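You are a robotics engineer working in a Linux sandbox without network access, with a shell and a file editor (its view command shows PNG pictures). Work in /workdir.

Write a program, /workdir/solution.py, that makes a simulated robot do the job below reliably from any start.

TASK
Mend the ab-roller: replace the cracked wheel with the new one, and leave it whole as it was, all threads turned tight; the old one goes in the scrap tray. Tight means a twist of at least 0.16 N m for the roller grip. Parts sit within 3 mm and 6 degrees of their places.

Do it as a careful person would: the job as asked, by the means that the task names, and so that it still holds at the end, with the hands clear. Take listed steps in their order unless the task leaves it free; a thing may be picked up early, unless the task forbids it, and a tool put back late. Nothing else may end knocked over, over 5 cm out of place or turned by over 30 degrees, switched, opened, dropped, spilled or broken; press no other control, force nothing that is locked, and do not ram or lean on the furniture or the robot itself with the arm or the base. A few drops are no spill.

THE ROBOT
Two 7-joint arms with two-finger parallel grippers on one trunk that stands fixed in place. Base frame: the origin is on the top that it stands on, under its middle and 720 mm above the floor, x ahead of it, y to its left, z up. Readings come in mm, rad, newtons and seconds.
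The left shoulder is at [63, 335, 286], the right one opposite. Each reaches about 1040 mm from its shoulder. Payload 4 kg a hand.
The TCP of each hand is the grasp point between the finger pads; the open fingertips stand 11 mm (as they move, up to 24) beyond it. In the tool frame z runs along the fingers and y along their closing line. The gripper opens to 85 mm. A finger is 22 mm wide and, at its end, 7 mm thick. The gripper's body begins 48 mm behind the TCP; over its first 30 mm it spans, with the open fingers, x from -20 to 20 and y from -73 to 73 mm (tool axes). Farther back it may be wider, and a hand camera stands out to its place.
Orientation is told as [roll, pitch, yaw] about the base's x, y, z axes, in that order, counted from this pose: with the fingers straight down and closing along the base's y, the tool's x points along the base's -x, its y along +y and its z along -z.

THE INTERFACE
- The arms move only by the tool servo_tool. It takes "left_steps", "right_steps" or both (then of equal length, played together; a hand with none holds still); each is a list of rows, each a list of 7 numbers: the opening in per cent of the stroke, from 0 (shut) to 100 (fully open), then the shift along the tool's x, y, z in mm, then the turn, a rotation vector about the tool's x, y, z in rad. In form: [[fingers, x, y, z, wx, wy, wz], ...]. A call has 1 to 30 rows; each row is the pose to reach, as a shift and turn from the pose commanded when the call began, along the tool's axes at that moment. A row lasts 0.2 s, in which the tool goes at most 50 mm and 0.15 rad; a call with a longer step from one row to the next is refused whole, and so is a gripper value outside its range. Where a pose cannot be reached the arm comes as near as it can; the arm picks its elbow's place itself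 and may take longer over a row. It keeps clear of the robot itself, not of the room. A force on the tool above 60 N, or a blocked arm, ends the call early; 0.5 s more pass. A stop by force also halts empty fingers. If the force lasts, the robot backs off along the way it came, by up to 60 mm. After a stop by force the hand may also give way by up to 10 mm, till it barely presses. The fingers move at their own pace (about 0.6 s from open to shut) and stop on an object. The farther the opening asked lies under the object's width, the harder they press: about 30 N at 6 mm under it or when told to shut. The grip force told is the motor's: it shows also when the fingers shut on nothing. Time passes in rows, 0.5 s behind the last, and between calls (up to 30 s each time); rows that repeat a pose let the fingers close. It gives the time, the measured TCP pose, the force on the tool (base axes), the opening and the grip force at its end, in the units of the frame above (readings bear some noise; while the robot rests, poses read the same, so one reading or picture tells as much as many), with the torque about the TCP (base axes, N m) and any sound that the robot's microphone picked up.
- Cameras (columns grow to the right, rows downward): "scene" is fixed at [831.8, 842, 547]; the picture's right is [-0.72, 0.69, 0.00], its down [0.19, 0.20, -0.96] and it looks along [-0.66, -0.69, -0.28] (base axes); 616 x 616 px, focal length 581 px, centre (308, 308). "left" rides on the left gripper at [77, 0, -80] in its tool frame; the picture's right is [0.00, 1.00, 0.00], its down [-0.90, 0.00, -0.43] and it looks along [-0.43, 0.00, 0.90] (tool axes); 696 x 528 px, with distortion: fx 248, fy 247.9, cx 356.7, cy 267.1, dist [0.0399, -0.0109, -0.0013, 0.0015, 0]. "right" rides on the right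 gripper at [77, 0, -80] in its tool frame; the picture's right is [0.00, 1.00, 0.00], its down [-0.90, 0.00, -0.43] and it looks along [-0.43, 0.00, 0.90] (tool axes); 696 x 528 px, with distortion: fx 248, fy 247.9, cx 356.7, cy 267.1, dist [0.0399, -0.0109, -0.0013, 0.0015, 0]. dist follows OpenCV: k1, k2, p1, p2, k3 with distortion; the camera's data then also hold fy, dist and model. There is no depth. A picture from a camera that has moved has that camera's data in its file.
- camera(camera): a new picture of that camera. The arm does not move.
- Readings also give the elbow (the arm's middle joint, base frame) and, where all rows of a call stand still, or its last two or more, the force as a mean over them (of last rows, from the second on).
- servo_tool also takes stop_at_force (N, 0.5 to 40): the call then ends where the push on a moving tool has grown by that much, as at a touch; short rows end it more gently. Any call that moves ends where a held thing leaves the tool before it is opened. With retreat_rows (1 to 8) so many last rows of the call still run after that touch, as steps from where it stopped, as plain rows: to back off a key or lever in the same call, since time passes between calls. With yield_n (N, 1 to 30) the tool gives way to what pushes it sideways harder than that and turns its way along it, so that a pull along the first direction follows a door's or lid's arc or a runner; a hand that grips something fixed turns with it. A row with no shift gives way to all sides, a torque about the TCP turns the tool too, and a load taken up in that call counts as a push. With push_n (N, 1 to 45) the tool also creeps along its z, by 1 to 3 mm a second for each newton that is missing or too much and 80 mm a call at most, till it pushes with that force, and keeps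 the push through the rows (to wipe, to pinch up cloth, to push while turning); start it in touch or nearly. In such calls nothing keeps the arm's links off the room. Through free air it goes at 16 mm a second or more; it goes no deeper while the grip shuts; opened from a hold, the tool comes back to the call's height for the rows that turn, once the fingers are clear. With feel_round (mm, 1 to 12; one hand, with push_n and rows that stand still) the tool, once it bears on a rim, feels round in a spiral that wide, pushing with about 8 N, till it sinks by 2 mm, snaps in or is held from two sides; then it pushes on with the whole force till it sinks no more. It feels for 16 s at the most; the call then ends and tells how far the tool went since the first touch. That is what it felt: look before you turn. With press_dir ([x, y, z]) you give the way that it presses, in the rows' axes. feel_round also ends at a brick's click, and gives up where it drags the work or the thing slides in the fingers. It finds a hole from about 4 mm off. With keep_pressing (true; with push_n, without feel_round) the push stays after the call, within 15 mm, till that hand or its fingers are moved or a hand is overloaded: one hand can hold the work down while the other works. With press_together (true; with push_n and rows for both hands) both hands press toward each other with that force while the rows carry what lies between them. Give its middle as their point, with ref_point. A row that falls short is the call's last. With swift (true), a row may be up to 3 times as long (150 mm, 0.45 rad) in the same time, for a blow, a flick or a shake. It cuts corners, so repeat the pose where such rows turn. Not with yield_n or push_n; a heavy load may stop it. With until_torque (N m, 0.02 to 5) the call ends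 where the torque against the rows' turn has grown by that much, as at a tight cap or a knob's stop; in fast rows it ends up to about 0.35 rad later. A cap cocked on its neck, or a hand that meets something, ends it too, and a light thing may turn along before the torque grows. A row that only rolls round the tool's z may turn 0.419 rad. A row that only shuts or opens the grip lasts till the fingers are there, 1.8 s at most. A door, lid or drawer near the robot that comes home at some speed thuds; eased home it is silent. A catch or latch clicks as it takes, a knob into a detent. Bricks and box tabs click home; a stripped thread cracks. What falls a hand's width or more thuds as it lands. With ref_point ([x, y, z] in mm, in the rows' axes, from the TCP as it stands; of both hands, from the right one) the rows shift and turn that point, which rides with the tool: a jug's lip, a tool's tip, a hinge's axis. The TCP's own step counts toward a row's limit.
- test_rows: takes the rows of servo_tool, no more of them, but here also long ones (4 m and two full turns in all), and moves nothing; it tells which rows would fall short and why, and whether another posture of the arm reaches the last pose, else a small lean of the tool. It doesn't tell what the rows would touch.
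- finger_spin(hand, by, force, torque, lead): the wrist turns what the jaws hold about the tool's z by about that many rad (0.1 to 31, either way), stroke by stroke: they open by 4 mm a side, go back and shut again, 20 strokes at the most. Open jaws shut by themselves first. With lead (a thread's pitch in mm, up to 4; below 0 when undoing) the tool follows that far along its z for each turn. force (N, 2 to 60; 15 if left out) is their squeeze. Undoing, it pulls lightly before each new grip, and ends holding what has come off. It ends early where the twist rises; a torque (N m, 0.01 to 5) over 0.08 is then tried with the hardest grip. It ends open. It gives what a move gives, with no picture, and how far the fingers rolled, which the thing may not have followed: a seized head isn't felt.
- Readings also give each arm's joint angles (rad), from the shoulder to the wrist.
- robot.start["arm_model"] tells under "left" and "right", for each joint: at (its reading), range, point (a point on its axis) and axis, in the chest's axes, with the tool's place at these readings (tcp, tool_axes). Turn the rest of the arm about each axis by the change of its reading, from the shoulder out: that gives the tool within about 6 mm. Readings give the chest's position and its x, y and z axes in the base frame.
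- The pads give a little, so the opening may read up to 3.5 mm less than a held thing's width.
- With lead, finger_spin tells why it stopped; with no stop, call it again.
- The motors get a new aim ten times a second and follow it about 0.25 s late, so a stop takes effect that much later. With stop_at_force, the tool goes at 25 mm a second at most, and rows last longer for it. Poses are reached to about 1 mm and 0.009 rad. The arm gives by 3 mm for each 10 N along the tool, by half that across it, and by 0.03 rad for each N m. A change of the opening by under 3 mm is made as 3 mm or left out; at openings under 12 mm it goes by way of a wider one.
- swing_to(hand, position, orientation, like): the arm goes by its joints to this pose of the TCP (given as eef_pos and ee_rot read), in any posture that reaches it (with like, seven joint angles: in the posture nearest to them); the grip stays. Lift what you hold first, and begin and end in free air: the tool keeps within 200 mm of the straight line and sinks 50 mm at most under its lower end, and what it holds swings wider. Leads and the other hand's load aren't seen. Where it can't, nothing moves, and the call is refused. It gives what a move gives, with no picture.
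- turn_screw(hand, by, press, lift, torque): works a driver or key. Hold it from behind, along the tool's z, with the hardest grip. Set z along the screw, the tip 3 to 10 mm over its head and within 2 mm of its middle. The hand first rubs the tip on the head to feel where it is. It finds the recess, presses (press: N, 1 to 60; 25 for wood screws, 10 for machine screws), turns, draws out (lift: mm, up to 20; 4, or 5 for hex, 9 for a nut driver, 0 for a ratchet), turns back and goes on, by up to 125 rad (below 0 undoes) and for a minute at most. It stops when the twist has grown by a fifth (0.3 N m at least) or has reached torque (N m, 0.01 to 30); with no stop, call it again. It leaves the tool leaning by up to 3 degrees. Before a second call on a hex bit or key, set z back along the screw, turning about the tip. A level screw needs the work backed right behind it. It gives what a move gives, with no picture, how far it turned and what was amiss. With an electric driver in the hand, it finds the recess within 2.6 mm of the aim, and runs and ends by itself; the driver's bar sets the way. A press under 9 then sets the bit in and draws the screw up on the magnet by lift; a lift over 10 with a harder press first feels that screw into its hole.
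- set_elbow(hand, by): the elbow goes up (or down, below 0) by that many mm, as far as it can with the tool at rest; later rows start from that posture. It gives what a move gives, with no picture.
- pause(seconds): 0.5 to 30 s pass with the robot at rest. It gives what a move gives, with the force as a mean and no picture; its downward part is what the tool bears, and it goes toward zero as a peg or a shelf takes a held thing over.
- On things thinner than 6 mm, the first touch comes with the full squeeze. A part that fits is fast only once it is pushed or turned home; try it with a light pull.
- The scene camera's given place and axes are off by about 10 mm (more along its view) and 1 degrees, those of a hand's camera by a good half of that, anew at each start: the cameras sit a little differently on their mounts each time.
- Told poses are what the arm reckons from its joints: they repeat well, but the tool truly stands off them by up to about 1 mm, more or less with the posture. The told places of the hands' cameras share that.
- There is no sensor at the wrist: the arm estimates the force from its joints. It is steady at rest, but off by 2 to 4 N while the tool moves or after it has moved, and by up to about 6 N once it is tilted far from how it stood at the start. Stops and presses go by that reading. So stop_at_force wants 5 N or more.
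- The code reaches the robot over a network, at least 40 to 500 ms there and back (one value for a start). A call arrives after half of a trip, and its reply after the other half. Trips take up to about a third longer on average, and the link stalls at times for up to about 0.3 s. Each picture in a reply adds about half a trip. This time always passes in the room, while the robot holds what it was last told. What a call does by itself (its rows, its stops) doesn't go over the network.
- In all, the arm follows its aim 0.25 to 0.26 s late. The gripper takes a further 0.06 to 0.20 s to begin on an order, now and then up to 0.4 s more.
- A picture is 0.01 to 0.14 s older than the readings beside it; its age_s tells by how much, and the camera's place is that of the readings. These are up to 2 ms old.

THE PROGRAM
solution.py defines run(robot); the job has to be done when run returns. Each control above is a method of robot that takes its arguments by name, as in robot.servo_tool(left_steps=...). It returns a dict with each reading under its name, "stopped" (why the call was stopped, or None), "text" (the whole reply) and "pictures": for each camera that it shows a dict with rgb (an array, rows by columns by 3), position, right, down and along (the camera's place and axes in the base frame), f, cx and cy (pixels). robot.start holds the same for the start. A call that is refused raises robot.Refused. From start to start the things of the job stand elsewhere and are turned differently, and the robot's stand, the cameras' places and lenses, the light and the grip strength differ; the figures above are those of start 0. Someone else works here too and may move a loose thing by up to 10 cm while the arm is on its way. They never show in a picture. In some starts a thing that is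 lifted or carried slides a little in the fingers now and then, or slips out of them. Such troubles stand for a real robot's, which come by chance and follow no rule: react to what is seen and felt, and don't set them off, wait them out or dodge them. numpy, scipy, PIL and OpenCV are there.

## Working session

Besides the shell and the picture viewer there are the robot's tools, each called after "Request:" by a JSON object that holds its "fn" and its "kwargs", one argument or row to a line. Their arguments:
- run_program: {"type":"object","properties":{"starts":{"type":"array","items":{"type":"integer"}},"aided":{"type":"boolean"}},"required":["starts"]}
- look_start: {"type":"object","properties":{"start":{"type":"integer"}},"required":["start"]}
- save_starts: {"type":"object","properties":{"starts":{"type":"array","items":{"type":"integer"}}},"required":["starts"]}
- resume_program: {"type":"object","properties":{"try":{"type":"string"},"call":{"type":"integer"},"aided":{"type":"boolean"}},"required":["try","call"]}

Start 0 reads:
time: 0.0
left_eef_pos: [355.5, 124.0, 451.5]
left_ee_rot: [0.0, 0.0, 0.0]
left_force: [0.0, 0.0, 0.0]
left_moment: [0.0, 0.0, 0.0]
left_grip_width: 85.1
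left_finger_force: 0.1
left_joint angles: [0.494, 0.126, -0.134, 1.262, 0.017, 1.756, 2.517]
left_elbow: [109.0, 309.8, 702.9]
right_eef_pos: [337.0, -167.7, 451.9]
right_ee_rot: [0.0, -0.002, 0.0]
right_force: [0.0, 0.0, 0.0]
right_moment: [0.0, 0.0, 0.0]
right_grip_width: 85.1
right_finger_force: 0.0
right_joint angles: [0.524, 0.026, -0.003, 1.368, 0.002, 1.745, 2.615]
right_elbow: [72.1, -328.9, 706.2]
chest position: [0.1, 0.0, 285.8]
chest axes: [[1.0, 0.0, 0.0], [0.0, 1.0, 0.0], [0.0, 0.0, 1.0]]
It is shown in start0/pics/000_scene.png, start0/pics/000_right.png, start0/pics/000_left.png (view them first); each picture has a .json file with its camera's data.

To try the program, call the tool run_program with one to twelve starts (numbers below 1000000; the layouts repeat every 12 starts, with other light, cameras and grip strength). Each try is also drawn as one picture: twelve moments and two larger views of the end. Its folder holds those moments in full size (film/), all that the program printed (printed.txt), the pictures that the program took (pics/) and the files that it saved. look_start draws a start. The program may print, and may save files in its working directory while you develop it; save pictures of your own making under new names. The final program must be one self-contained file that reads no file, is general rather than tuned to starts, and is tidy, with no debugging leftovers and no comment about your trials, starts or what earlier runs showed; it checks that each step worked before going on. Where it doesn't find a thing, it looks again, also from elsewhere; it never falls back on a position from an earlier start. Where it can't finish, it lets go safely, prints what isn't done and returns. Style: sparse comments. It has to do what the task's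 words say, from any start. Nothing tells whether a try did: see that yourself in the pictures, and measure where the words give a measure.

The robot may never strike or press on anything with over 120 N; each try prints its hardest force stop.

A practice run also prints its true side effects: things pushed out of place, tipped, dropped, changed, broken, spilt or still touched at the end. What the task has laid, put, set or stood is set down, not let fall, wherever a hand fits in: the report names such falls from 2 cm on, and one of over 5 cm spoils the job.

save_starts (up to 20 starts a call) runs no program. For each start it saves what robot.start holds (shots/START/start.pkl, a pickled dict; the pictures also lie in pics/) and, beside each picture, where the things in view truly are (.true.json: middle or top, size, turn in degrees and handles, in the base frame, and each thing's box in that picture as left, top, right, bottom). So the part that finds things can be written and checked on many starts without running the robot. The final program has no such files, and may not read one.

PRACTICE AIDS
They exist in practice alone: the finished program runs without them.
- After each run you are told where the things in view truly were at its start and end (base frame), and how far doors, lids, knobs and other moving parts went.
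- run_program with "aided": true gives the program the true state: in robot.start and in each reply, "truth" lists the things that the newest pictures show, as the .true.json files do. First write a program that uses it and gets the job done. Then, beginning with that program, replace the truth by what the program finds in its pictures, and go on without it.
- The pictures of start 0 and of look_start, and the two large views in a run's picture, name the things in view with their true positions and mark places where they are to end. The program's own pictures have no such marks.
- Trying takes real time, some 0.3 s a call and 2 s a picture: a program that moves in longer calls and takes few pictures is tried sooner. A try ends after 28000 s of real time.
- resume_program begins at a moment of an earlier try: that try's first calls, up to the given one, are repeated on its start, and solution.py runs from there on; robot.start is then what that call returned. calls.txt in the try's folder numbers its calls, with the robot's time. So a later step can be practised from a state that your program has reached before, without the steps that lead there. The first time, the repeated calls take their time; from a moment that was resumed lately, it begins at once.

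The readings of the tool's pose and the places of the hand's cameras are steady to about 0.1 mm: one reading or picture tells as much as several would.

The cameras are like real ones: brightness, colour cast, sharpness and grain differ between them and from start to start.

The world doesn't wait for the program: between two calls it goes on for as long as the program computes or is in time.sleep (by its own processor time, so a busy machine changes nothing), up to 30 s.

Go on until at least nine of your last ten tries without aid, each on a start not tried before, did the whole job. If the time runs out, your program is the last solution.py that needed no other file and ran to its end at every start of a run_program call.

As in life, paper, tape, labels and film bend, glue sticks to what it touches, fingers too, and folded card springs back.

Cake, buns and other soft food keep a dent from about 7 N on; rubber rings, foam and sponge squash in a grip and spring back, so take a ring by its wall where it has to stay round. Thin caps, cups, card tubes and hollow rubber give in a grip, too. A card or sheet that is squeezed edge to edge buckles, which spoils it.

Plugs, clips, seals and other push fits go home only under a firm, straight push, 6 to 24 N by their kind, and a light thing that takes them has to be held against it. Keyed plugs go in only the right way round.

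```bash
cd /workdir; ls -laR . | head -50; for f in start0/pics/*.json; do echo $f; cat $f; echo; done; nproc; free -g
```

```text
.:
total 16
drwxr-xr-x  4 agent agent 4096 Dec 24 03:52 .
drwxr-xr-x 22 root  root  4096 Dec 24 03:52 ..
drwxr-xr-x  2 agent agent 4096 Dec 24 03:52 pics
drwxr-xr-x  3 agent agent 4096 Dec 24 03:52 start0

./pics:
total 8
drwxr-xr-x 2 agent agent 4096 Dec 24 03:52 .
drwxr-xr-x 4 agent agent 4096 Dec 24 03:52 ..

./start0:
total 12
drwxr-xr-x 3 agent agent 4096 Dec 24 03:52 .
drwxr-xr-x 4 agent agent 4096 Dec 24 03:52 ..
drwxr-xr-x 2 agent agent 4096 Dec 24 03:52 pics

./start0/pics:
total 1424
drwxr-xr-x 2 agent agent   4096 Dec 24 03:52 .
drwxr-xr-x 3 agent agent   4096 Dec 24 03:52 ..
-rw-r--r-- 1 agent agent    265 Jan  1  1970 000_left.json
-rw-r--r-- 1 agent agent 411735 Jan  1  1970 000_left.png
-rw-r--r-- 1 agent agent    270 Jan  1  1970 000_right.json
-rw-r--r-- 1 agent agent 505199 Jan  1  1970 000_right.png
-rw-r--r-- 1 agent agent    192 Jan  1  1970 000_scene.json
-rw-r--r-- 1 agent agent 514234 Jan  1  1970 000_scene.png
start0/pics/000_left.json
{"position": [278.7, 124.4, 531.1], "right": [-0.0002, 1.0, 0.0005], "down": [0.9028, -0.0, 0.43], "along": [0.43, 0.0006, -0.9028], "f": 248.0, "cx": 356.7, "cy": 267.1, "fy": 247.9, "dist": [0.0399, -0.0109, -0.0013, 0.0015, 0], "model": "radial", "age_s": 0.036}
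start0/pics/000_right.json
{"position": [259.4, -166.7, 532.2], "right": [0.0011, 1.0, 0.0007], "down": [0.902, -0.0013, 0.4318], "along": [0.4318, 0.0001, -0.902], "f": 248.0, "cx": 356.7, "cy": 267.1, "fy": 247.9, "dist": [0.0399, -0.0109, -0.0013, 0.0015, 0], "model": "radial", "age_s": 0.041}
start0/pics/000_scene.json
{"position": [831.8, 842.0, 547.0], "right": [-0.7217, 0.6922, 0.0], "down": [0.1937, 0.202, -0.96], "along": [-0.6645, -0.6929, -0.2799], "f": 581.2, "cx": 308.0, "cy": 308.0, "age_s": 0.042}
2
               total        used        free      shared  buff/cache   available
Mem:               3           0           3           0           0           3
Swap:              0           0           0
```

View /workdir/start0/pics/000_scene.png

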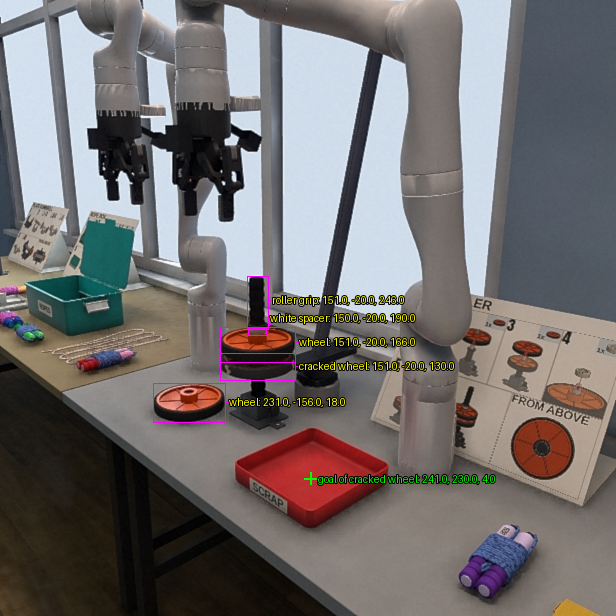

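View /workdir/start0/pics/000_right.png

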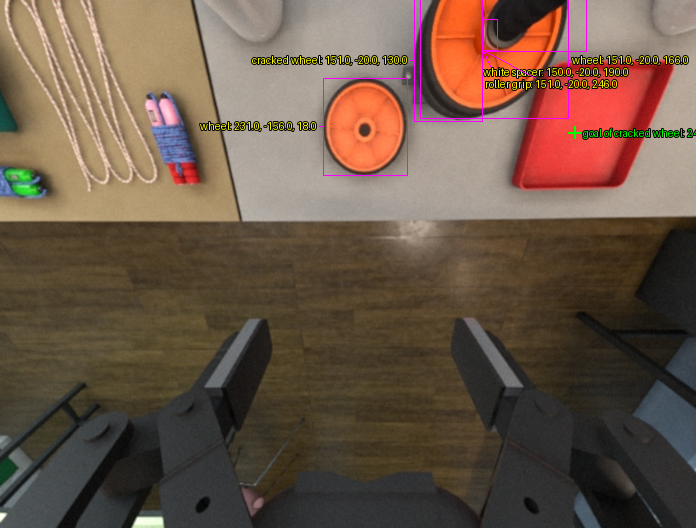

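View /workdir/start0/pics/000_left.png

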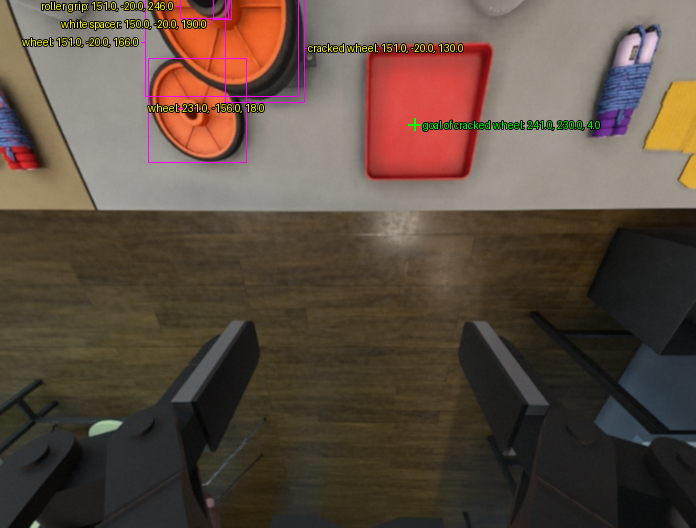

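Request:
{"fn": "save_starts", "kwargs": {
  "starts": [0,1,2,3,4,5,6,7,8,9,10,11]
}}

```text
shots/0: start.pkl, pics/000_scene.true.json, pics/000_right.true.json, pics/000_left.true.json
shots/1: start.pkl, pics/000_scene.true.json, pics/000_right.true.json, pics/000_left.true.json
shots/2: start.pkl, pics/000_scene.true.json, pics/000_right.true.json, pics/000_left.true.json
shots/3: start.pkl, pics/000_scene.true.json, pics/000_right.true.json, pics/000_left.true.json
shots/4: start.pkl, pics/000_scene.true.json, pics/000_right.true.json, pics/000_left.true.json
shots/5: start.pkl, pics/000_scene.true.json, pics/000_right.true.json, pics/000_left.true.json
shots/6: start.pkl, pics/000_scene.true.json, pics/000_right.true.json, pics/000_left.true.json
shots/7: start.pkl, pics/000_scene.true.json, pics/000_right.true.json, pics/000_left.true.json
shots/8: start.pkl, pics/000_scene.true.json, pics/000_right.true.json, pics/000_left.true.json
shots/9: start.pkl, pics/000_scene.true.json, pics/000_right.true.json, pics/000_left.true.json
shots/10: start.pkl, pics/000_scene.true.json, pics/000_right.true.json, pics/000_left.true.json
shots/11: start.pkl, pics/000_scene.true.json, pics/000_right.true.json, pics/000_left.true.json
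```

```bash
cd /workdir; ls -R shots/0; cat shots/0/pics/000_scene.true.json; echo; python3 -c "
import pickle
d=pickle.load(open('shots/0/start.pkl','rb'))
for k,v in d.items():
    if k=='pictures':
        for c,p in v.items(): print(c,{a:(b if a!='rgb' else b.shape) for a,b in p.items()})
    else: print(k,v)
"; python3 -V; python3 -c "import cv2,numpy,scipy;print(cv2.__version__,numpy.__version__,scipy.__version__)"; pip list 2>/dev/null
```

```text
shots/0:
pics
start.pkl

shots/0/pics:
000_left.json
000_left.png
000_left.true.json
000_right.json
000_right.png
000_right.true.json
000_scene.json
000_scene.png
000_scene.true.json
{"time_s": 0.0, "things": [{"name": "wheel", "centre": [231.0, -156.0, 18.0], "size": [150.0, 150.0, 36.0], "yaw": 144.0, "tilt": 0, "foot_top_z": [0.0, 36.0], "box": [153, 383, 225, 422]}, {"name": "wheel", "centre": [151.0, -20.0, 166.0], "size": [150.0, 150.0, 36.0], "yaw": 90.0, "tilt": 0, "foot_top_z": [148.0, 184.0], "box": [220, 327, 295, 362]}, {"name": "white spacer", "centre": [150.0, -20.0, 190.0], "size": [35.0, 33.0, 12.0], "yaw": 90.0, "tilt": 0, "foot_top_z": [184.0, 196.0], "box": [248, 328, 266, 335]}, {"name": "roller grip", "centre": [151.0, -20.0, 246.0], "size": [42.0, 40.0, 100.0], "yaw": 90.0, "tilt": 0, "foot_top_z": [196.0, 296.0], "box": [247, 276, 268, 329]}, {"name": "cracked wheel", "centre": [151.0, -20.0, 130.0], "size": [150.0, 150.0, 36.0], "yaw": 90.0, "tilt": 0, "foot_top_z": [112.0, 148.0], "box": [220, 353, 295, 380]}, {"name": "scrap", "top": [241.0, 230.0, 4.0], "size": [184.0, 184.0], "yaw": 90.0}]}
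stopped None
text time: 0.0
left_eef_pos: [355.5, 124.0, 451.5]
left_ee_rot: [0.0, 0.0, 0.0]
left_force: [0.0, 0.0, 0.0]
left_moment: [0.0, 0.0, 0.0]
left_grip_width: 85.1
left_finger_force: 0.1
left_joint angles: [0.494, 0.126, -0.134, 1.262, 0.017, 1.756, 2.517]
left_elbow: [109.0, 309.8, 702.9]
right_eef_pos: [337.0, -167.7, 451.9]
right_ee_rot: [0.0, -0.002, 0.0]
right_force: [0.0, 0.0, 0.0]
right_moment: [0.0, 0.0, 0.0]
right_grip_width: 85.1
right_finger_force: 0.0
right_joint angles: [0.524, 0.026, -0.003, 1.368, 0.002, 1.745, 2.615]
right_elbow: [72.1, -328.9, 706.2]
chest position: [0.1, 0.0, 285.8]
chest axes: [[1.0, 0.0, 0.0], [0.0, 1.0, 0.0], [0.0, 0.0, 1.0]]
time 0.0
left_eef_pos [355.5, 124.0, 451.5]
left_ee_rot [0.0, 0.0, 0.0]
left_force [0.0, 0.0, 0.0]
left_moment [0.0, 0.0, 0.0]
left_grip_width 85.1
left_finger_force 0.1
left_joint angles [0.494, 0.126, -0.134, 1.262, 0.017, 1.756, 2.517]
left_elbow [109.0, 309.8, 702.9]
right_eef_pos [337.0, -167.7, 451.9]
right_ee_rot [0.0, -0.002, 0.0]
right_force [0.0, 0.0, 0.0]
right_moment [0.0, 0.0, 0.0]
right_grip_width 85.1
right_finger_force 0.0
right_joint angles [0.524, 0.026, -0.003, 1.368, 0.002, 1.745, 2.615]
right_elbow [72.1, -328.9, 706.2]
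chest position [0.1, 0.0, 285.8]
chest axes [[1.0, 0.0, 0.0], [0.0, 1.0, 0.0], [0.0, 0.0, 1.0]]
scene {'position': array([831.8, 842. , 547. ]), 'right': array([-0.7217,  0.6922,  0.    ]), 'down': array([ 0.1937,  0.202 , -0.96  ]), 'along': array([-0.6645, -0.6929, -0.2799]), 'f': 581.2, 'cx': 308.0, 'cy': 308.0, 'age_s': 0.042, 'rgb': (616, 616, 3)}
right {'position': array([ 259.4, -166.7,  532.2]), 'right': array([1.1e-03, 1.0e+00, 7.0e-04]), 'down': array([ 0.902 , -0.0013,  0.4318]), 'along': array([ 4.318e-01,  1.000e-04, -9.020e-01]), 'f': 248.0, 'cx': 356.7, 'cy': 267.1, 'fy': 247.9, 'dist': array([ 0.0399, -0.0109, -0.0013,  0.0015,  0.    ]), 'model': 'radial', 'age_s': 0.041, 'rgb': (528, 696, 3)}
left {'position': array([278.7, 124.4, 531.1]), 'right': array([-2.e-04,  1.e+00,  5.e-04]), 'down': array([ 0.9028, -0.    ,  0.43  ]), 'along': array([ 4.300e-01,  6.000e-04, -9.028e-01]), 'f': 248.0, 'cx': 356.7, 'cy': 267.1, 'fy': 247.9, 'dist': array([ 0.0399, -0.0109, -0.0013,  0.0015,  0.    ]), 'model': 'radial', 'age_s': 0.036, 'rgb': (528, 696, 3)}
arm_model {'left': {'at': [0.49323, 0.12636, -0.13509, 1.26135, 0.01745, 1.7551, 2.51694], 'range': [[-3.05433, 3.05433], [-2.19911, 2.19911], [-3.05433, 3.05433], [0.03491, 2.53073], [-3.05433, 3.05433], [-2.04204, 2.04204], [-3.05433, 3.05433]], 'point': [[60.0, 330.0, -128.3], [62.5, 334.7, 0.0], [88.9, 327.8, 208.7], [108.5, 310.1, 417.5], [271.1, 185.2, 455.8], [355.5, 124.2, 475.2], [355.4, 124.1, 307.8]], 'axis': [[0.0, 0.0, -1.0], [0.4735, 0.8808, 0.0], [0.111, -0.0597, 0.992], [0.5869, 0.8095, -0.017], [0.7977, -0.5745, 0.1831], [0.5844, 0.8115, 0.0002], [0.0, 0.0002, -1.0]], 'slides': [False, False, False, False, False, False, False], 'tcp': [355.4, 124.1, 165.7], 'tool_axes': [[-1.0, -0.0005, 0.0], [-0.0005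, 1.0, 0.0002], [0.0, 0.0002, -1.0]]}, 'right': {'at': [0.5229, 0.02601, -0.00349, 1.36904, 0.00087, 1.74481, 2.6145], 'range': [[-3.05433, 3.05433], [-2.19911, 2.19911], [-3.05433, 3.05433], [0.03491, 2.53073], [-3.05433, 3.05433], [-2.04204, 2.04204], [-3.05433, 3.05433]], 'point': [[60.0, -330.0, -128.3], [62.7, -334.7, 0.0], [70.6, -337.5, 210.3], [72.1, -329.2, 420.7], [246.3, -220.6, 457.1], [336.4, -168.0, 475.6], [336.7, -167.9, 308.2]], 'axis': [[0.0, 0.0, 1.0], [-0.4994, 0.8664, 0.0], [-0.0225, -0.0129, -0.9997], [-0.5025, 0.8646, 0.0001], [-0.8513, -0.4947, -0.1749], [-0.5023, 0.8647, -0.0008], [-0.0019, -0.0002, 1.0]], 'slides': [False, False, False, False, False, False, False], 'tcp': [336.9, -167.8, 166.1], 'tool_axes': [[-1.0, 0.0008, -0.0019], [0.0008, 1.0, 0.0002], [0.0019, 0.0002, -1.0]]}}
Python 3.13.15
4.12.0 2.3.5 1.16.1
```

```bash
cd /workdir; python3 -c "
import json,pickle
for s in range(12):
    d=json.load(open(f'shots/{s}/pics/000_scene.true.json'))
    p=pickle.load(open(f'shots/{s}/start.pkl','rb'))
    print('==',s, p['left_eef_pos'],p['right_eef_pos'],p['chest position'] if 'chest position' in p else '', p['pictures']['scene']['position'])
    for t in (d if isinstance(d,list) else d.get('things',d)):
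        print('  ',t)
from PIL import Image
W=Image.new('RGB',(616*3,616*2))
for k in range(2):
  for i in range(6):
    W.paste(Image.open(f'shots/{k*6+i}/pics/000_scene.png'),(616*(i%3),616*(i//3)))
  W.save(f'/tmp/m{k}.png')
"
```

```text
== 0 [355.5, 124.0, 451.5] [337.0, -167.7, 451.9] [0.1, 0.0, 285.8] [831.8 842.  547. ]
   {'name': 'wheel', 'centre': [231.0, -156.0, 18.0], 'size': [150.0, 150.0, 36.0], 'yaw': 144.0, 'tilt': 0, 'foot_top_z': [0.0, 36.0], 'box': [153, 383, 225, 422]}
   {'name': 'wheel', 'centre': [151.0, -20.0, 166.0], 'size': [150.0, 150.0, 36.0], 'yaw': 90.0, 'tilt': 0, 'foot_top_z': [148.0, 184.0], 'box': [220, 327, 295, 362]}
   {'name': 'white spacer', 'centre': [150.0, -20.0, 190.0], 'size': [35.0, 33.0, 12.0], 'yaw': 90.0, 'tilt': 0, 'foot_top_z': [184.0, 196.0], 'box': [248, 328, 266, 335]}
   {'name': 'roller grip', 'centre': [151.0, -20.0, 246.0], 'size': [42.0, 40.0, 100.0], 'yaw': 90.0, 'tilt': 0, 'foot_top_z': [196.0, 296.0], 'box': [247, 276, 268, 329]}
   {'name': 'cracked wheel', 'centre': [151.0, -20.0, 130.0], 'size': [150.0, 150.0, 36.0], 'yaw': 90.0, 'tilt': 0, 'foot_top_z': [112.0, 148.0], 'box': [220, 353, 295, 380]}
   {'name': 'scrap', 'top': [241.0, 230.0, 4.0], 'size': [184.0, 184.0], 'yaw': 90.0}
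== 1 [375.5, -22.0, 452.3] [62.0, -676.3, 451.3] [0.2, 0.0, 285.7] [1345.4  468.8 1142.3]
   {'name': 'wheel', 'centre': [147.0, -744.0, 18.0], 'size': [150.0, 150.0, 36.0], 'yaw': -137.0, 'tilt': 0, 'foot_top_z': [0.0, 36.0], 'box': [211, 324, 273, 365]}
   {'name': 'wheel', 'centre': [151.0, -520.0, 166.0], 'size': [150.0, 150.0, 36.0], 'yaw': 90.0, 'tilt': 0, 'foot_top_z': [148.0, 184.0], 'box': [278, 303, 347, 347]}
   {'name': 'white spacer', 'centre': [150.0, -520.0, 190.0], 'size': [35.0, 33.0, 12.0], 'yaw': 90.0, 'tilt': 0, 'foot_top_z': [184.0, 196.0], 'box': [304, 313, 320, 319]}
   {'name': 'roller grip', 'centre': [151.0, -520.0, 246.0], 'size': [42.0, 40.0, 100.0], 'yaw': 90.0, 'tilt': 0, 'foot_top_z': [196.0, 296.0], 'box': [303, 267, 322, 315]}
   {'name': 'cracked wheel', 'centre': [151.0, -520.0, 130.0], 'size': [150.0, 150.0, 36.0], 'yaw': 90.0, 'tilt': 0, 'foot_top_z': [112.0, 148.0], 'box': [278, 332, 346, 361]}
   {'name': 'scrap', 'top': [241.0, -270.0, 4.0], 'size': [184.0, 184.0], 'yaw': 90.0}
== 2 [374.8, -29.1, 451.8] [62.1, -676.3, 451.3] [-0.1, 0.2, 285.8] [ 550.1 -252.1 1139.8]
   {'name': 'wheel', 'centre': [77.0, -733.0, 18.0], 'size': [150.0, 150.0, 36.0], 'yaw': -8.0, 'tilt': 0, 'foot_top_z': [0.0, 36.0], 'box': [154, 194, 239, 272]}
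   {'name': 'wheel', 'centre': [150.0, -520.0, 166.0], 'size': [150.0, 150.0, 36.0], 'yaw': 90.0, 'tilt': 0, 'foot_top_z': [148.0, 184.0], 'box': [227, 233, 326, 326]}
   {'name': 'white spacer', 'centre': [150.0, -520.0, 190.0], 'size': [35.0, 33.0, 12.0], 'yaw': 90.0, 'tilt': 0, 'foot_top_z': [184.0, 196.0]}
   {'name': 'roller grip', 'centre': [150.0, -520.0, 246.0], 'size': [42.0, 40.0, 100.0], 'yaw': 90.0, 'tilt': 0, 'foot_top_z': [196.0, 296.0], 'box': [261, 226, 290, 280]}
   {'name': 'cracked wheel', 'centre': [150.0, -520.0, 130.0], 'size': [150.0, 150.0, 36.0], 'yaw': 90.0, 'tilt': 0, 'foot_top_z': [112.0, 148.0], 'box': [230, 285, 326, 335]}
   {'name': 'scrap', 'top': [240.0, -270.0, 4.0], 'size': [184.0, 184.0], 'yaw': 90.0}
== 3 [370.9, -64.3, 451.4] [61.8, -676.6, 451.4] [0.3, 0.0, 285.7] [  745.4 -1291.3  1138.9]
   {'name': 'wheel', 'centre': [119.0, -779.0, 18.0], 'size': [150.0, 150.0, 36.0], 'yaw': 104.0, 'tilt': 0, 'foot_top_z': [0.0, 36.0], 'box': [100, 444, 197, 531]}
   {'name': 'wheel', 'centre': [150.0, -520.0, 166.0], 'size': [150.0, 150.0, 36.0], 'yaw': 90.0, 'tilt': 0, 'foot_top_z': [148.0, 184.0], 'box': [206, 292, 298, 365]}
   {'name': 'white spacer', 'centre': [150.0, -520.0, 190.0], 'size': [35.0, 33.0, 12.0], 'yaw': 90.0, 'tilt': 0, 'foot_top_z': [184.0, 196.0], 'box': [241, 316, 262, 324]}
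   {'name': 'roller grip', 'centre': [150.0, -520.0, 246.0], 'size': [42.0, 40.0, 100.0], 'yaw': 90.0, 'tilt': 0, 'foot_top_z': [196.0, 296.0], 'box': [238, 259, 264, 320]}
   {'name': 'cracked wheel', 'centre': [150.0, -520.0, 130.0], 'size': [150.0, 150.0, 36.0], 'yaw': 90.0, 'tilt': 0, 'foot_top_z': [112.0, 148.0], 'box': [208, 336, 299, 380]}
   {'name': 'scrap', 'top': [240.0, -270.0, 4.0], 'size': [184.0, 184.0], 'yaw': 90.0}
== 4 [355.3, 124.2, 474.8] [342.8, -155.4, 451.2] [0.0, 0.2, 285.8] [ 857.1 1188.6  631.2]
   {'name': 'wheel', 'centre': [310.0, -249.0, 18.0], 'size': [150.0, 150.0, 36.0], 'yaw': 149.0, 'tilt': 0, 'foot_top_z': [0.0, 36.0], 'box': [169, 394, 240, 431]}
   {'name': 'wheel', 'centre': [150.0, -20.0, 166.0], 'size': [150.0, 150.0, 36.0], 'yaw': 90.0, 'tilt': 0, 'foot_top_z': [148.0, 184.0], 'box': [282, 343, 361, 379]}
   {'name': 'white spacer', 'centre': [150.0, -20.0, 190.0], 'size': [35.0, 33.0, 12.0], 'yaw': 90.0, 'tilt': 0, 'foot_top_z': [184.0, 196.0], 'box': [312, 344, 330, 351]}
   {'name': 'roller grip', 'centre': [150.0, -20.0, 246.0], 'size': [42.0, 40.0, 100.0], 'yaw': 90.0, 'tilt': 0, 'foot_top_z': [196.0, 296.0], 'box': [310, 290, 332, 345]}
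   {'name': 'cracked wheel', 'centre': [150.0, -20.0, 130.0], 'size': [150.0, 150.0, 36.0], 'yaw': 90.0, 'tilt': 0, 'foot_top_z': [112.0, 148.0], 'box': [283, 369, 361, 397]}
   {'name': 'scrap', 'top': [241.0, 230.0, 4.0], 'size': [184.0, 184.0], 'yaw': 90.0}
== 5 [369.6, -70.0, 451.1] [63.0, -678.0, 486.0] [0.0, -0.0, 285.9] [1356.7  621.   825.6]
   {'name': 'wheel', 'centre': [173.0, -729.0, 18.0], 'size': [150.0, 150.0, 36.0], 'yaw': -115.0, 'tilt': 0, 'foot_top_z': [0.0, 36.0], 'box': [207, 376, 273, 412]}
   {'name': 'wheel', 'centre': [151.0, -520.0, 166.0], 'size': [150.0, 150.0, 36.0], 'yaw': 90.0, 'tilt': 0, 'foot_top_z': [148.0, 184.0], 'box': [276, 336, 348, 371]}
   {'name': 'white spacer', 'centre': [150.0, -520.0, 190.0], 'size': [35.0, 33.0, 12.0], 'yaw': 90.0, 'tilt': 0, 'foot_top_z': [184.0, 196.0], 'box': [304, 338, 320, 345]}
   {'name': 'roller grip', 'centre': [151.0, -520.0, 246.0], 'size': [42.0, 40.0, 100.0], 'yaw': 90.0, 'tilt': 0, 'foot_top_z': [196.0, 296.0], 'box': [302, 289, 322, 340]}
   {'name': 'cracked wheel', 'centre': [151.0, -520.0, 130.0], 'size': [150.0, 150.0, 36.0], 'yaw': 90.0, 'tilt': 0, 'foot_top_z': [112.0, 148.0], 'box': [277, 360, 348, 388]}
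   {'name': 'scrap', 'top': [241.0, -270.0, 4.0], 'size': [184.0, 184.0], 'yaw': 90.0}
== 6 [372.4, -47.1, 450.9] [61.8, -676.5, 451.4] [-0.0, 0.1, 285.9] [  619.9 -2399.5   659.4]
   {'name': 'wheel', 'centre': [273.0, -584.0, 18.0], 'size': [150.0, 150.0, 36.0], 'yaw': -84.0, 'tilt': 0, 'foot_top_z': [0.0, 36.0], 'box': [278, 414, 344, 446]}
   {'name': 'wheel', 'centre': [150.0, -520.0, 166.0], 'size': [150.0, 150.0, 36.0], 'yaw': 90.0, 'tilt': 0, 'foot_top_z': [148.0, 184.0], 'box': [232, 345, 296, 370]}
   {'name': 'white spacer', 'centre': [150.0, -520.0, 190.0], 'size': [35.0, 33.0, 12.0], 'yaw': 90.0, 'tilt': 0, 'foot_top_z': [184.0, 196.0], 'box': [256, 343, 271, 349]}
   {'name': 'roller grip', 'centre': [150.0, -520.0, 246.0], 'size': [42.0, 40.0, 100.0], 'yaw': 90.0, 'tilt': 0, 'foot_top_z': [196.0, 296.0], 'box': [254, 299, 273, 344]}
   {'name': 'cracked wheel', 'centre': [150.0, -520.0, 130.0], 'size': [150.0, 150.0, 36.0], 'yaw': 90.0, 'tilt': 0, 'foot_top_z': [112.0, 148.0], 'box': [232, 365, 296, 386]}
   {'name': 'scrap', 'top': [240.0, -270.0, 4.0], 'size': [184.0, 184.0], 'yaw': 90.0}
== 7 [376.1, -11.8, 451.4] [62.6, -676.8, 451.5] [0.0, 0.1, 285.7] [  770.8 -1195.3  1184.5]
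   {'name': 'wheel', 'centre': [140.0, -767.0, 18.0], 'size': [150.0, 150.0, 36.0], 'yaw': -164.0, 'tilt': 0, 'foot_top_z': [0.0, 36.0], 'box': [99, 455, 195, 544]}
   {'name': 'wheel', 'centre': [150.0, -520.0, 166.0], 'size': [150.0, 150.0, 36.0], 'yaw': 90.0, 'tilt': 0, 'foot_top_z': [148.0, 184.0], 'box': [194, 306, 287, 383]}
   {'name': 'white spacer', 'centre': [150.0, -520.0, 190.0], 'size': [35.0, 33.0, 12.0], 'yaw': 90.0, 'tilt': 0, 'foot_top_z': [184.0, 196.0], 'box': [229, 334, 250, 342]}
   {'name': 'roller grip', 'centre': [150.0, -520.0, 246.0], 'size': [42.0, 40.0, 100.0], 'yaw': 90.0, 'tilt': 0, 'foot_top_z': [196.0, 296.0], 'box': [225, 278, 252, 338]}
   {'name': 'cracked wheel', 'centre': [150.0, -520.0, 130.0], 'size': [150.0, 150.0, 36.0], 'yaw': 90.0, 'tilt': 0, 'foot_top_z': [112.0, 148.0], 'box': [197, 348, 287, 397]}
   {'name': 'scrap', 'top': [240.0, -270.0, 4.0], 'size': [184.0, 184.0], 'yaw': 90.0}
== 8 [373.0, -47.8, 451.9] [62.1, -677.2, 451.2] [-0.1, 0.0, 285.9] [  788.2 -1153.5  1172.9]
   {'name': 'wheel', 'centre': [158.0, -731.0, 18.0], 'size': [150.0, 150.0, 36.0], 'yaw': 58.0, 'tilt': 0, 'foot_top_z': [0.0, 36.0], 'box': [98, 420, 194, 508]}
   {'name': 'wheel', 'centre': [150.0, -520.0, 166.0], 'size': [150.0, 150.0, 36.0], 'yaw': 90.0, 'tilt': 0, 'foot_top_z': [148.0, 184.0], 'box': [175, 281, 270, 359]}
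   {'name': 'white spacer', 'centre': [150.0, -520.0, 190.0], 'size': [35.0, 33.0, 12.0], 'yaw': 90.0, 'tilt': 0, 'foot_top_z': [184.0, 196.0], 'box': [211, 308, 233, 317]}
   {'name': 'roller grip', 'centre': [150.0, -520.0, 246.0], 'size': [42.0, 40.0, 100.0], 'yaw': 90.0, 'tilt': 0, 'foot_top_z': [196.0, 296.0], 'box': [206, 252, 234, 313]}
   {'name': 'cracked wheel', 'centre': [150.0, -520.0, 130.0], 'size': [150.0, 150.0, 36.0], 'yaw': 90.0, 'tilt': 0, 'foot_top_z': [112.0, 148.0], 'box': [178, 325, 270, 374]}
   {'name': 'scrap', 'top': [240.0, -270.0, 4.0], 'size': [184.0, 184.0], 'yaw': 90.0}
== 9 [355.3, 123.3, 451.6] [342.7, -154.4, 451.0] [0.1, -0.1, 285.8] [1479.8 1117.9  580.4]
   {'name': 'wheel', 'centre': [149.0, -167.0, 18.0], 'size': [150.0, 150.0, 36.0], 'yaw': -114.0, 'tilt': 0, 'foot_top_z': [0.0, 36.0], 'box': [200, 369, 267, 398]}
   {'name': 'wheel', 'centre': [150.0, -20.0, 166.0], 'size': [150.0, 150.0, 36.0], 'yaw': 90.0, 'tilt': 0, 'foot_top_z': [148.0, 184.0], 'box': [246, 315, 318, 342]}
   {'name': 'white spacer', 'centre': [150.0, -20.0, 190.0], 'size': [35.0, 33.0, 12.0], 'yaw': 90.0, 'tilt': 0, 'foot_top_z': [184.0, 196.0], 'box': [273, 312, 290, 319]}
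   {'name': 'roller grip', 'centre': [150.0, -20.0, 246.0], 'size': [42.0, 40.0, 100.0], 'yaw': 90.0, 'tilt': 0, 'foot_top_z': [196.0, 296.0], 'box': [272, 263, 292, 313]}
   {'name': 'cracked wheel', 'centre': [150.0, -20.0, 130.0], 'size': [150.0, 150.0, 36.0], 'yaw': 90.0, 'tilt': 0, 'foot_top_z': [112.0, 148.0], 'box': [246, 337, 318, 360]}
   {'name': 'scrap', 'top': [241.0, 230.0, 4.0], 'size': [184.0, 184.0], 'yaw': 90.0}
== 10 [373.4, -47.1, 451.2] [61.9, -677.1, 452.0] [-0.0, -0.2, 286.0] [ 555.5 -956.7  978.2]
   {'name': 'wheel', 'centre': [109.0, -746.0, 18.0], 'size': [150.0, 150.0, 36.0], 'yaw': -128.0, 'tilt': 0, 'foot_top_z': [0.0, 36.0], 'box': [97, 401, 198, 497]}
   {'name': 'wheel', 'centre': [151.0, -520.0, 166.0], 'size': [150.0, 150.0, 36.0], 'yaw': 90.0, 'tilt': 0, 'foot_top_z': [148.0, 184.0], 'box': [200, 261, 301, 349]}
   {'name': 'white spacer', 'centre': [150.0, -520.0, 190.0], 'size': [35.0, 33.0, 12.0], 'yaw': 90.0, 'tilt': 0, 'foot_top_z': [184.0, 196.0], 'box': [239, 294, 262, 303]}
   {'name': 'roller grip', 'centre': [151.0, -520.0, 246.0], 'size': [42.0, 40.0, 100.0], 'yaw': 90.0, 'tilt': 0, 'foot_top_z': [196.0, 296.0], 'box': [233, 235, 264, 300]}
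   {'name': 'cracked wheel', 'centre': [151.0, -520.0, 130.0], 'size': [150.0, 150.0, 36.0], 'yaw': 90.0, 'tilt': 0, 'foot_top_z': [112.0, 148.0], 'box': [203, 312, 302, 362]}
   {'name': 'scrap', 'top': [241.0, -270.0, 4.0], 'size': [184.0, 184.0], 'yaw': 90.0}
== 11 [374.6, -34.4, 474.5] [62.4, -676.5, 450.7] [0.1, -0.0, 285.9] [ 747.8 -422.7 1496.9]
   {'name': 'wheel', 'centre': [195.0, -798.0, 18.0], 'size': [150.0, 150.0, 36.0], 'yaw': -152.0, 'tilt': 0, 'foot_top_z': [0.0, 36.0], 'box': [81, 301, 154, 371]}
   {'name': 'wheel', 'centre': [201.0, -570.0, 166.0], 'size': [150.0, 150.0, 36.0], 'yaw': 90.0, 'tilt': 0, 'foot_top_z': [148.0, 184.0], 'box': [179, 269, 258, 345]}
   {'name': 'white spacer', 'centre': [200.0, -570.0, 190.0], 'size': [35.0, 33.0, 12.0], 'yaw': 90.0, 'tilt': 0, 'foot_top_z': [184.0, 196.0]}
   {'name': 'roller grip', 'centre': [201.0, -570.0, 246.0], 'size': [42.0, 40.0, 100.0], 'yaw': 90.0, 'tilt': 0, 'foot_top_z': [196.0, 296.0], 'box': [202, 271, 227, 309]}
   {'name': 'cracked wheel', 'centre': [201.0, -570.0, 130.0], 'size': [150.0, 150.0, 36.0], 'yaw': 90.0, 'tilt': 0, 'foot_top_z': [112.0, 148.0], 'box': [184, 304, 259, 351]}
   {'name': 'scrap', 'top': [291.0, -320.0, 4.0], 'size': [184.0, 184.0], 'yaw': 90.0}
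```

View /tmp/m0.png

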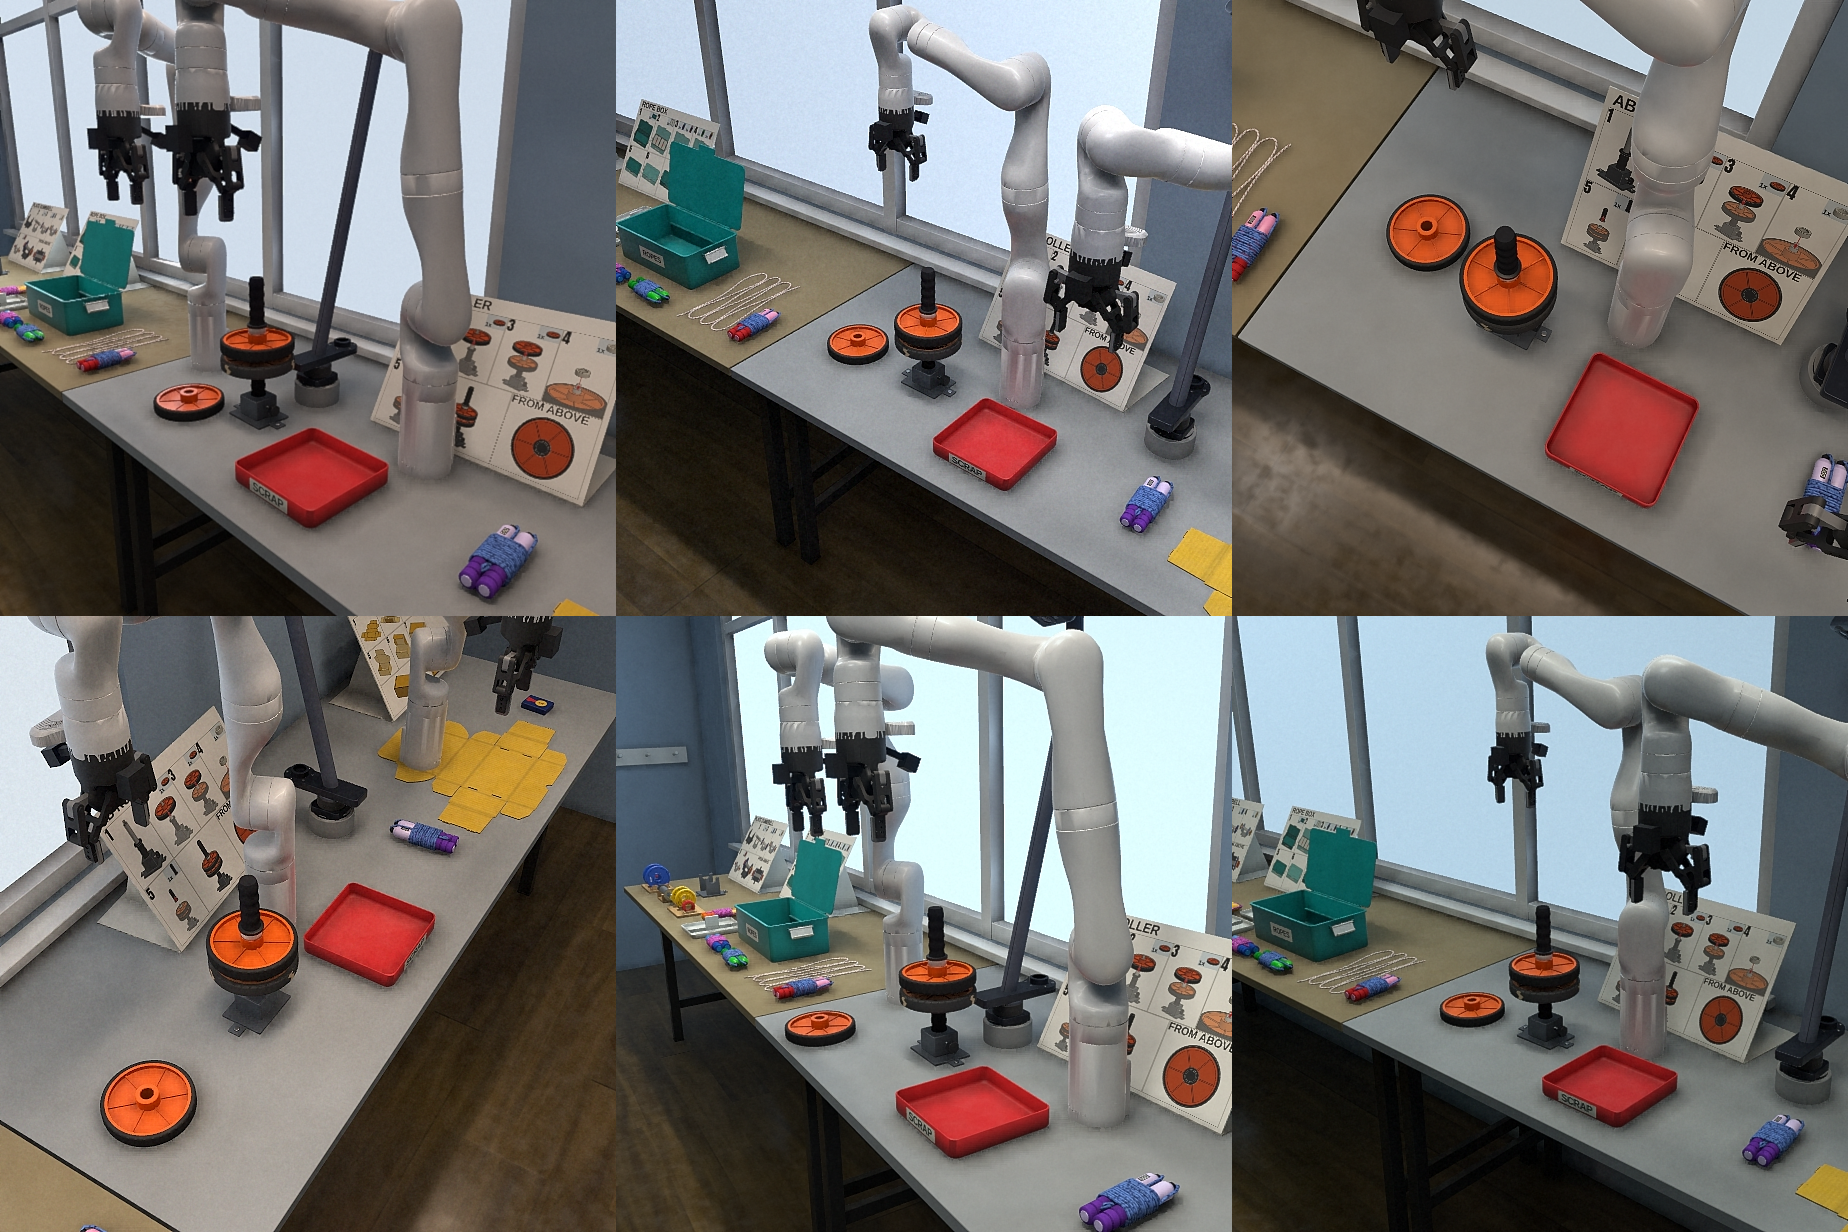

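View /tmp/m1.png

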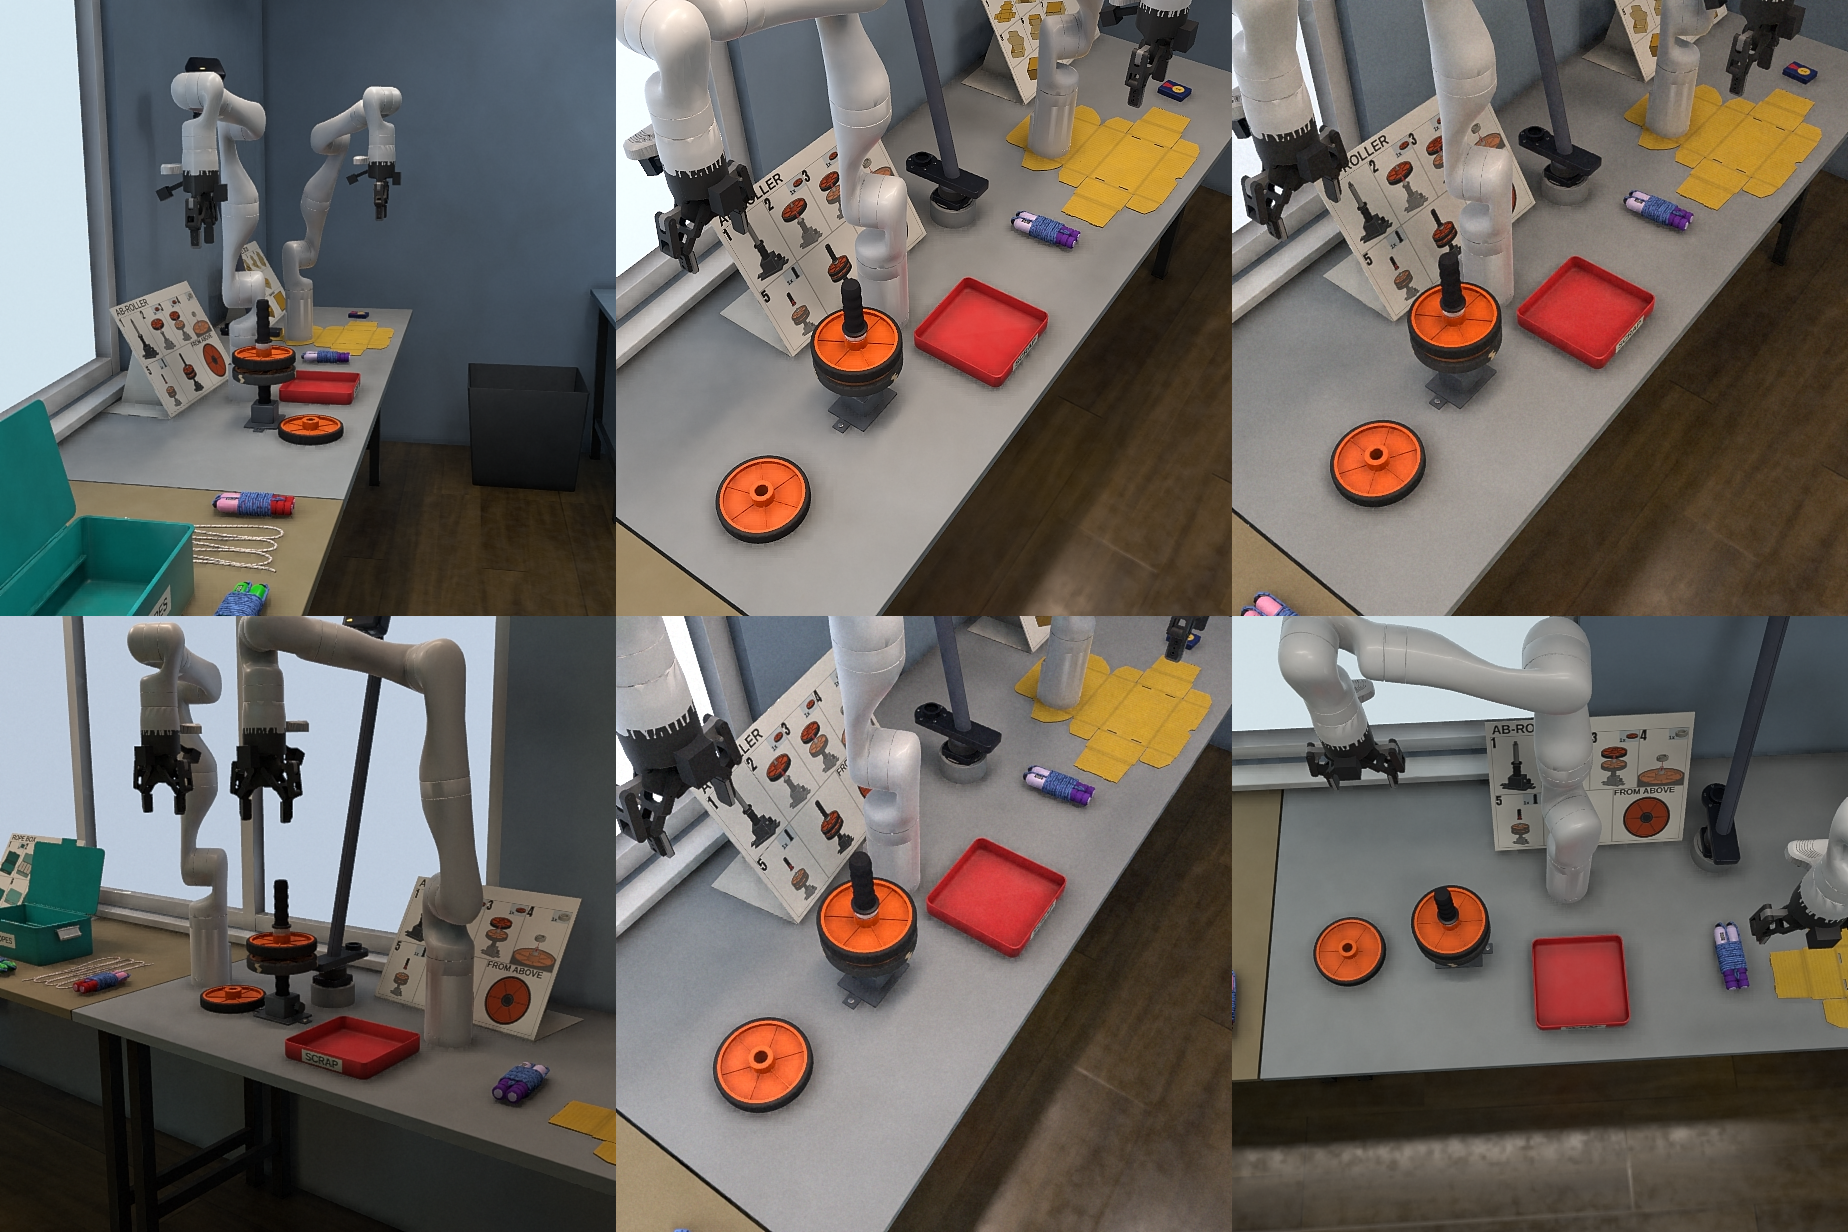

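```bash
cd /workdir; python3 -c "
from PIL import Image
W=Image.new('RGB',(1800,1200))
def c(s,cam,box,pos,size):
    W.paste(Image.open(f'shots/{s}/pics/000_{cam}.png').crop(box).resize(size,Image.LANCZOS),pos)
c(0,'scene',(140,265,320,445),(0,0),(600,600))
c(6,'scene',(200,290,360,450),(600,0),(600,600))
c(4,'scene',(240,280,420,460),(1200,0),(600,600))
c(10,'scene',(80,380,220,520),(0,600),(600,600))
c(10,'scene',(160,225,340,405),(600,600),(600,600))
c(8,'scene',(90,90,330,330),(1200,600),(600,600))
W.save('/tmp/z.png')
"
```

```text
(no output)
```

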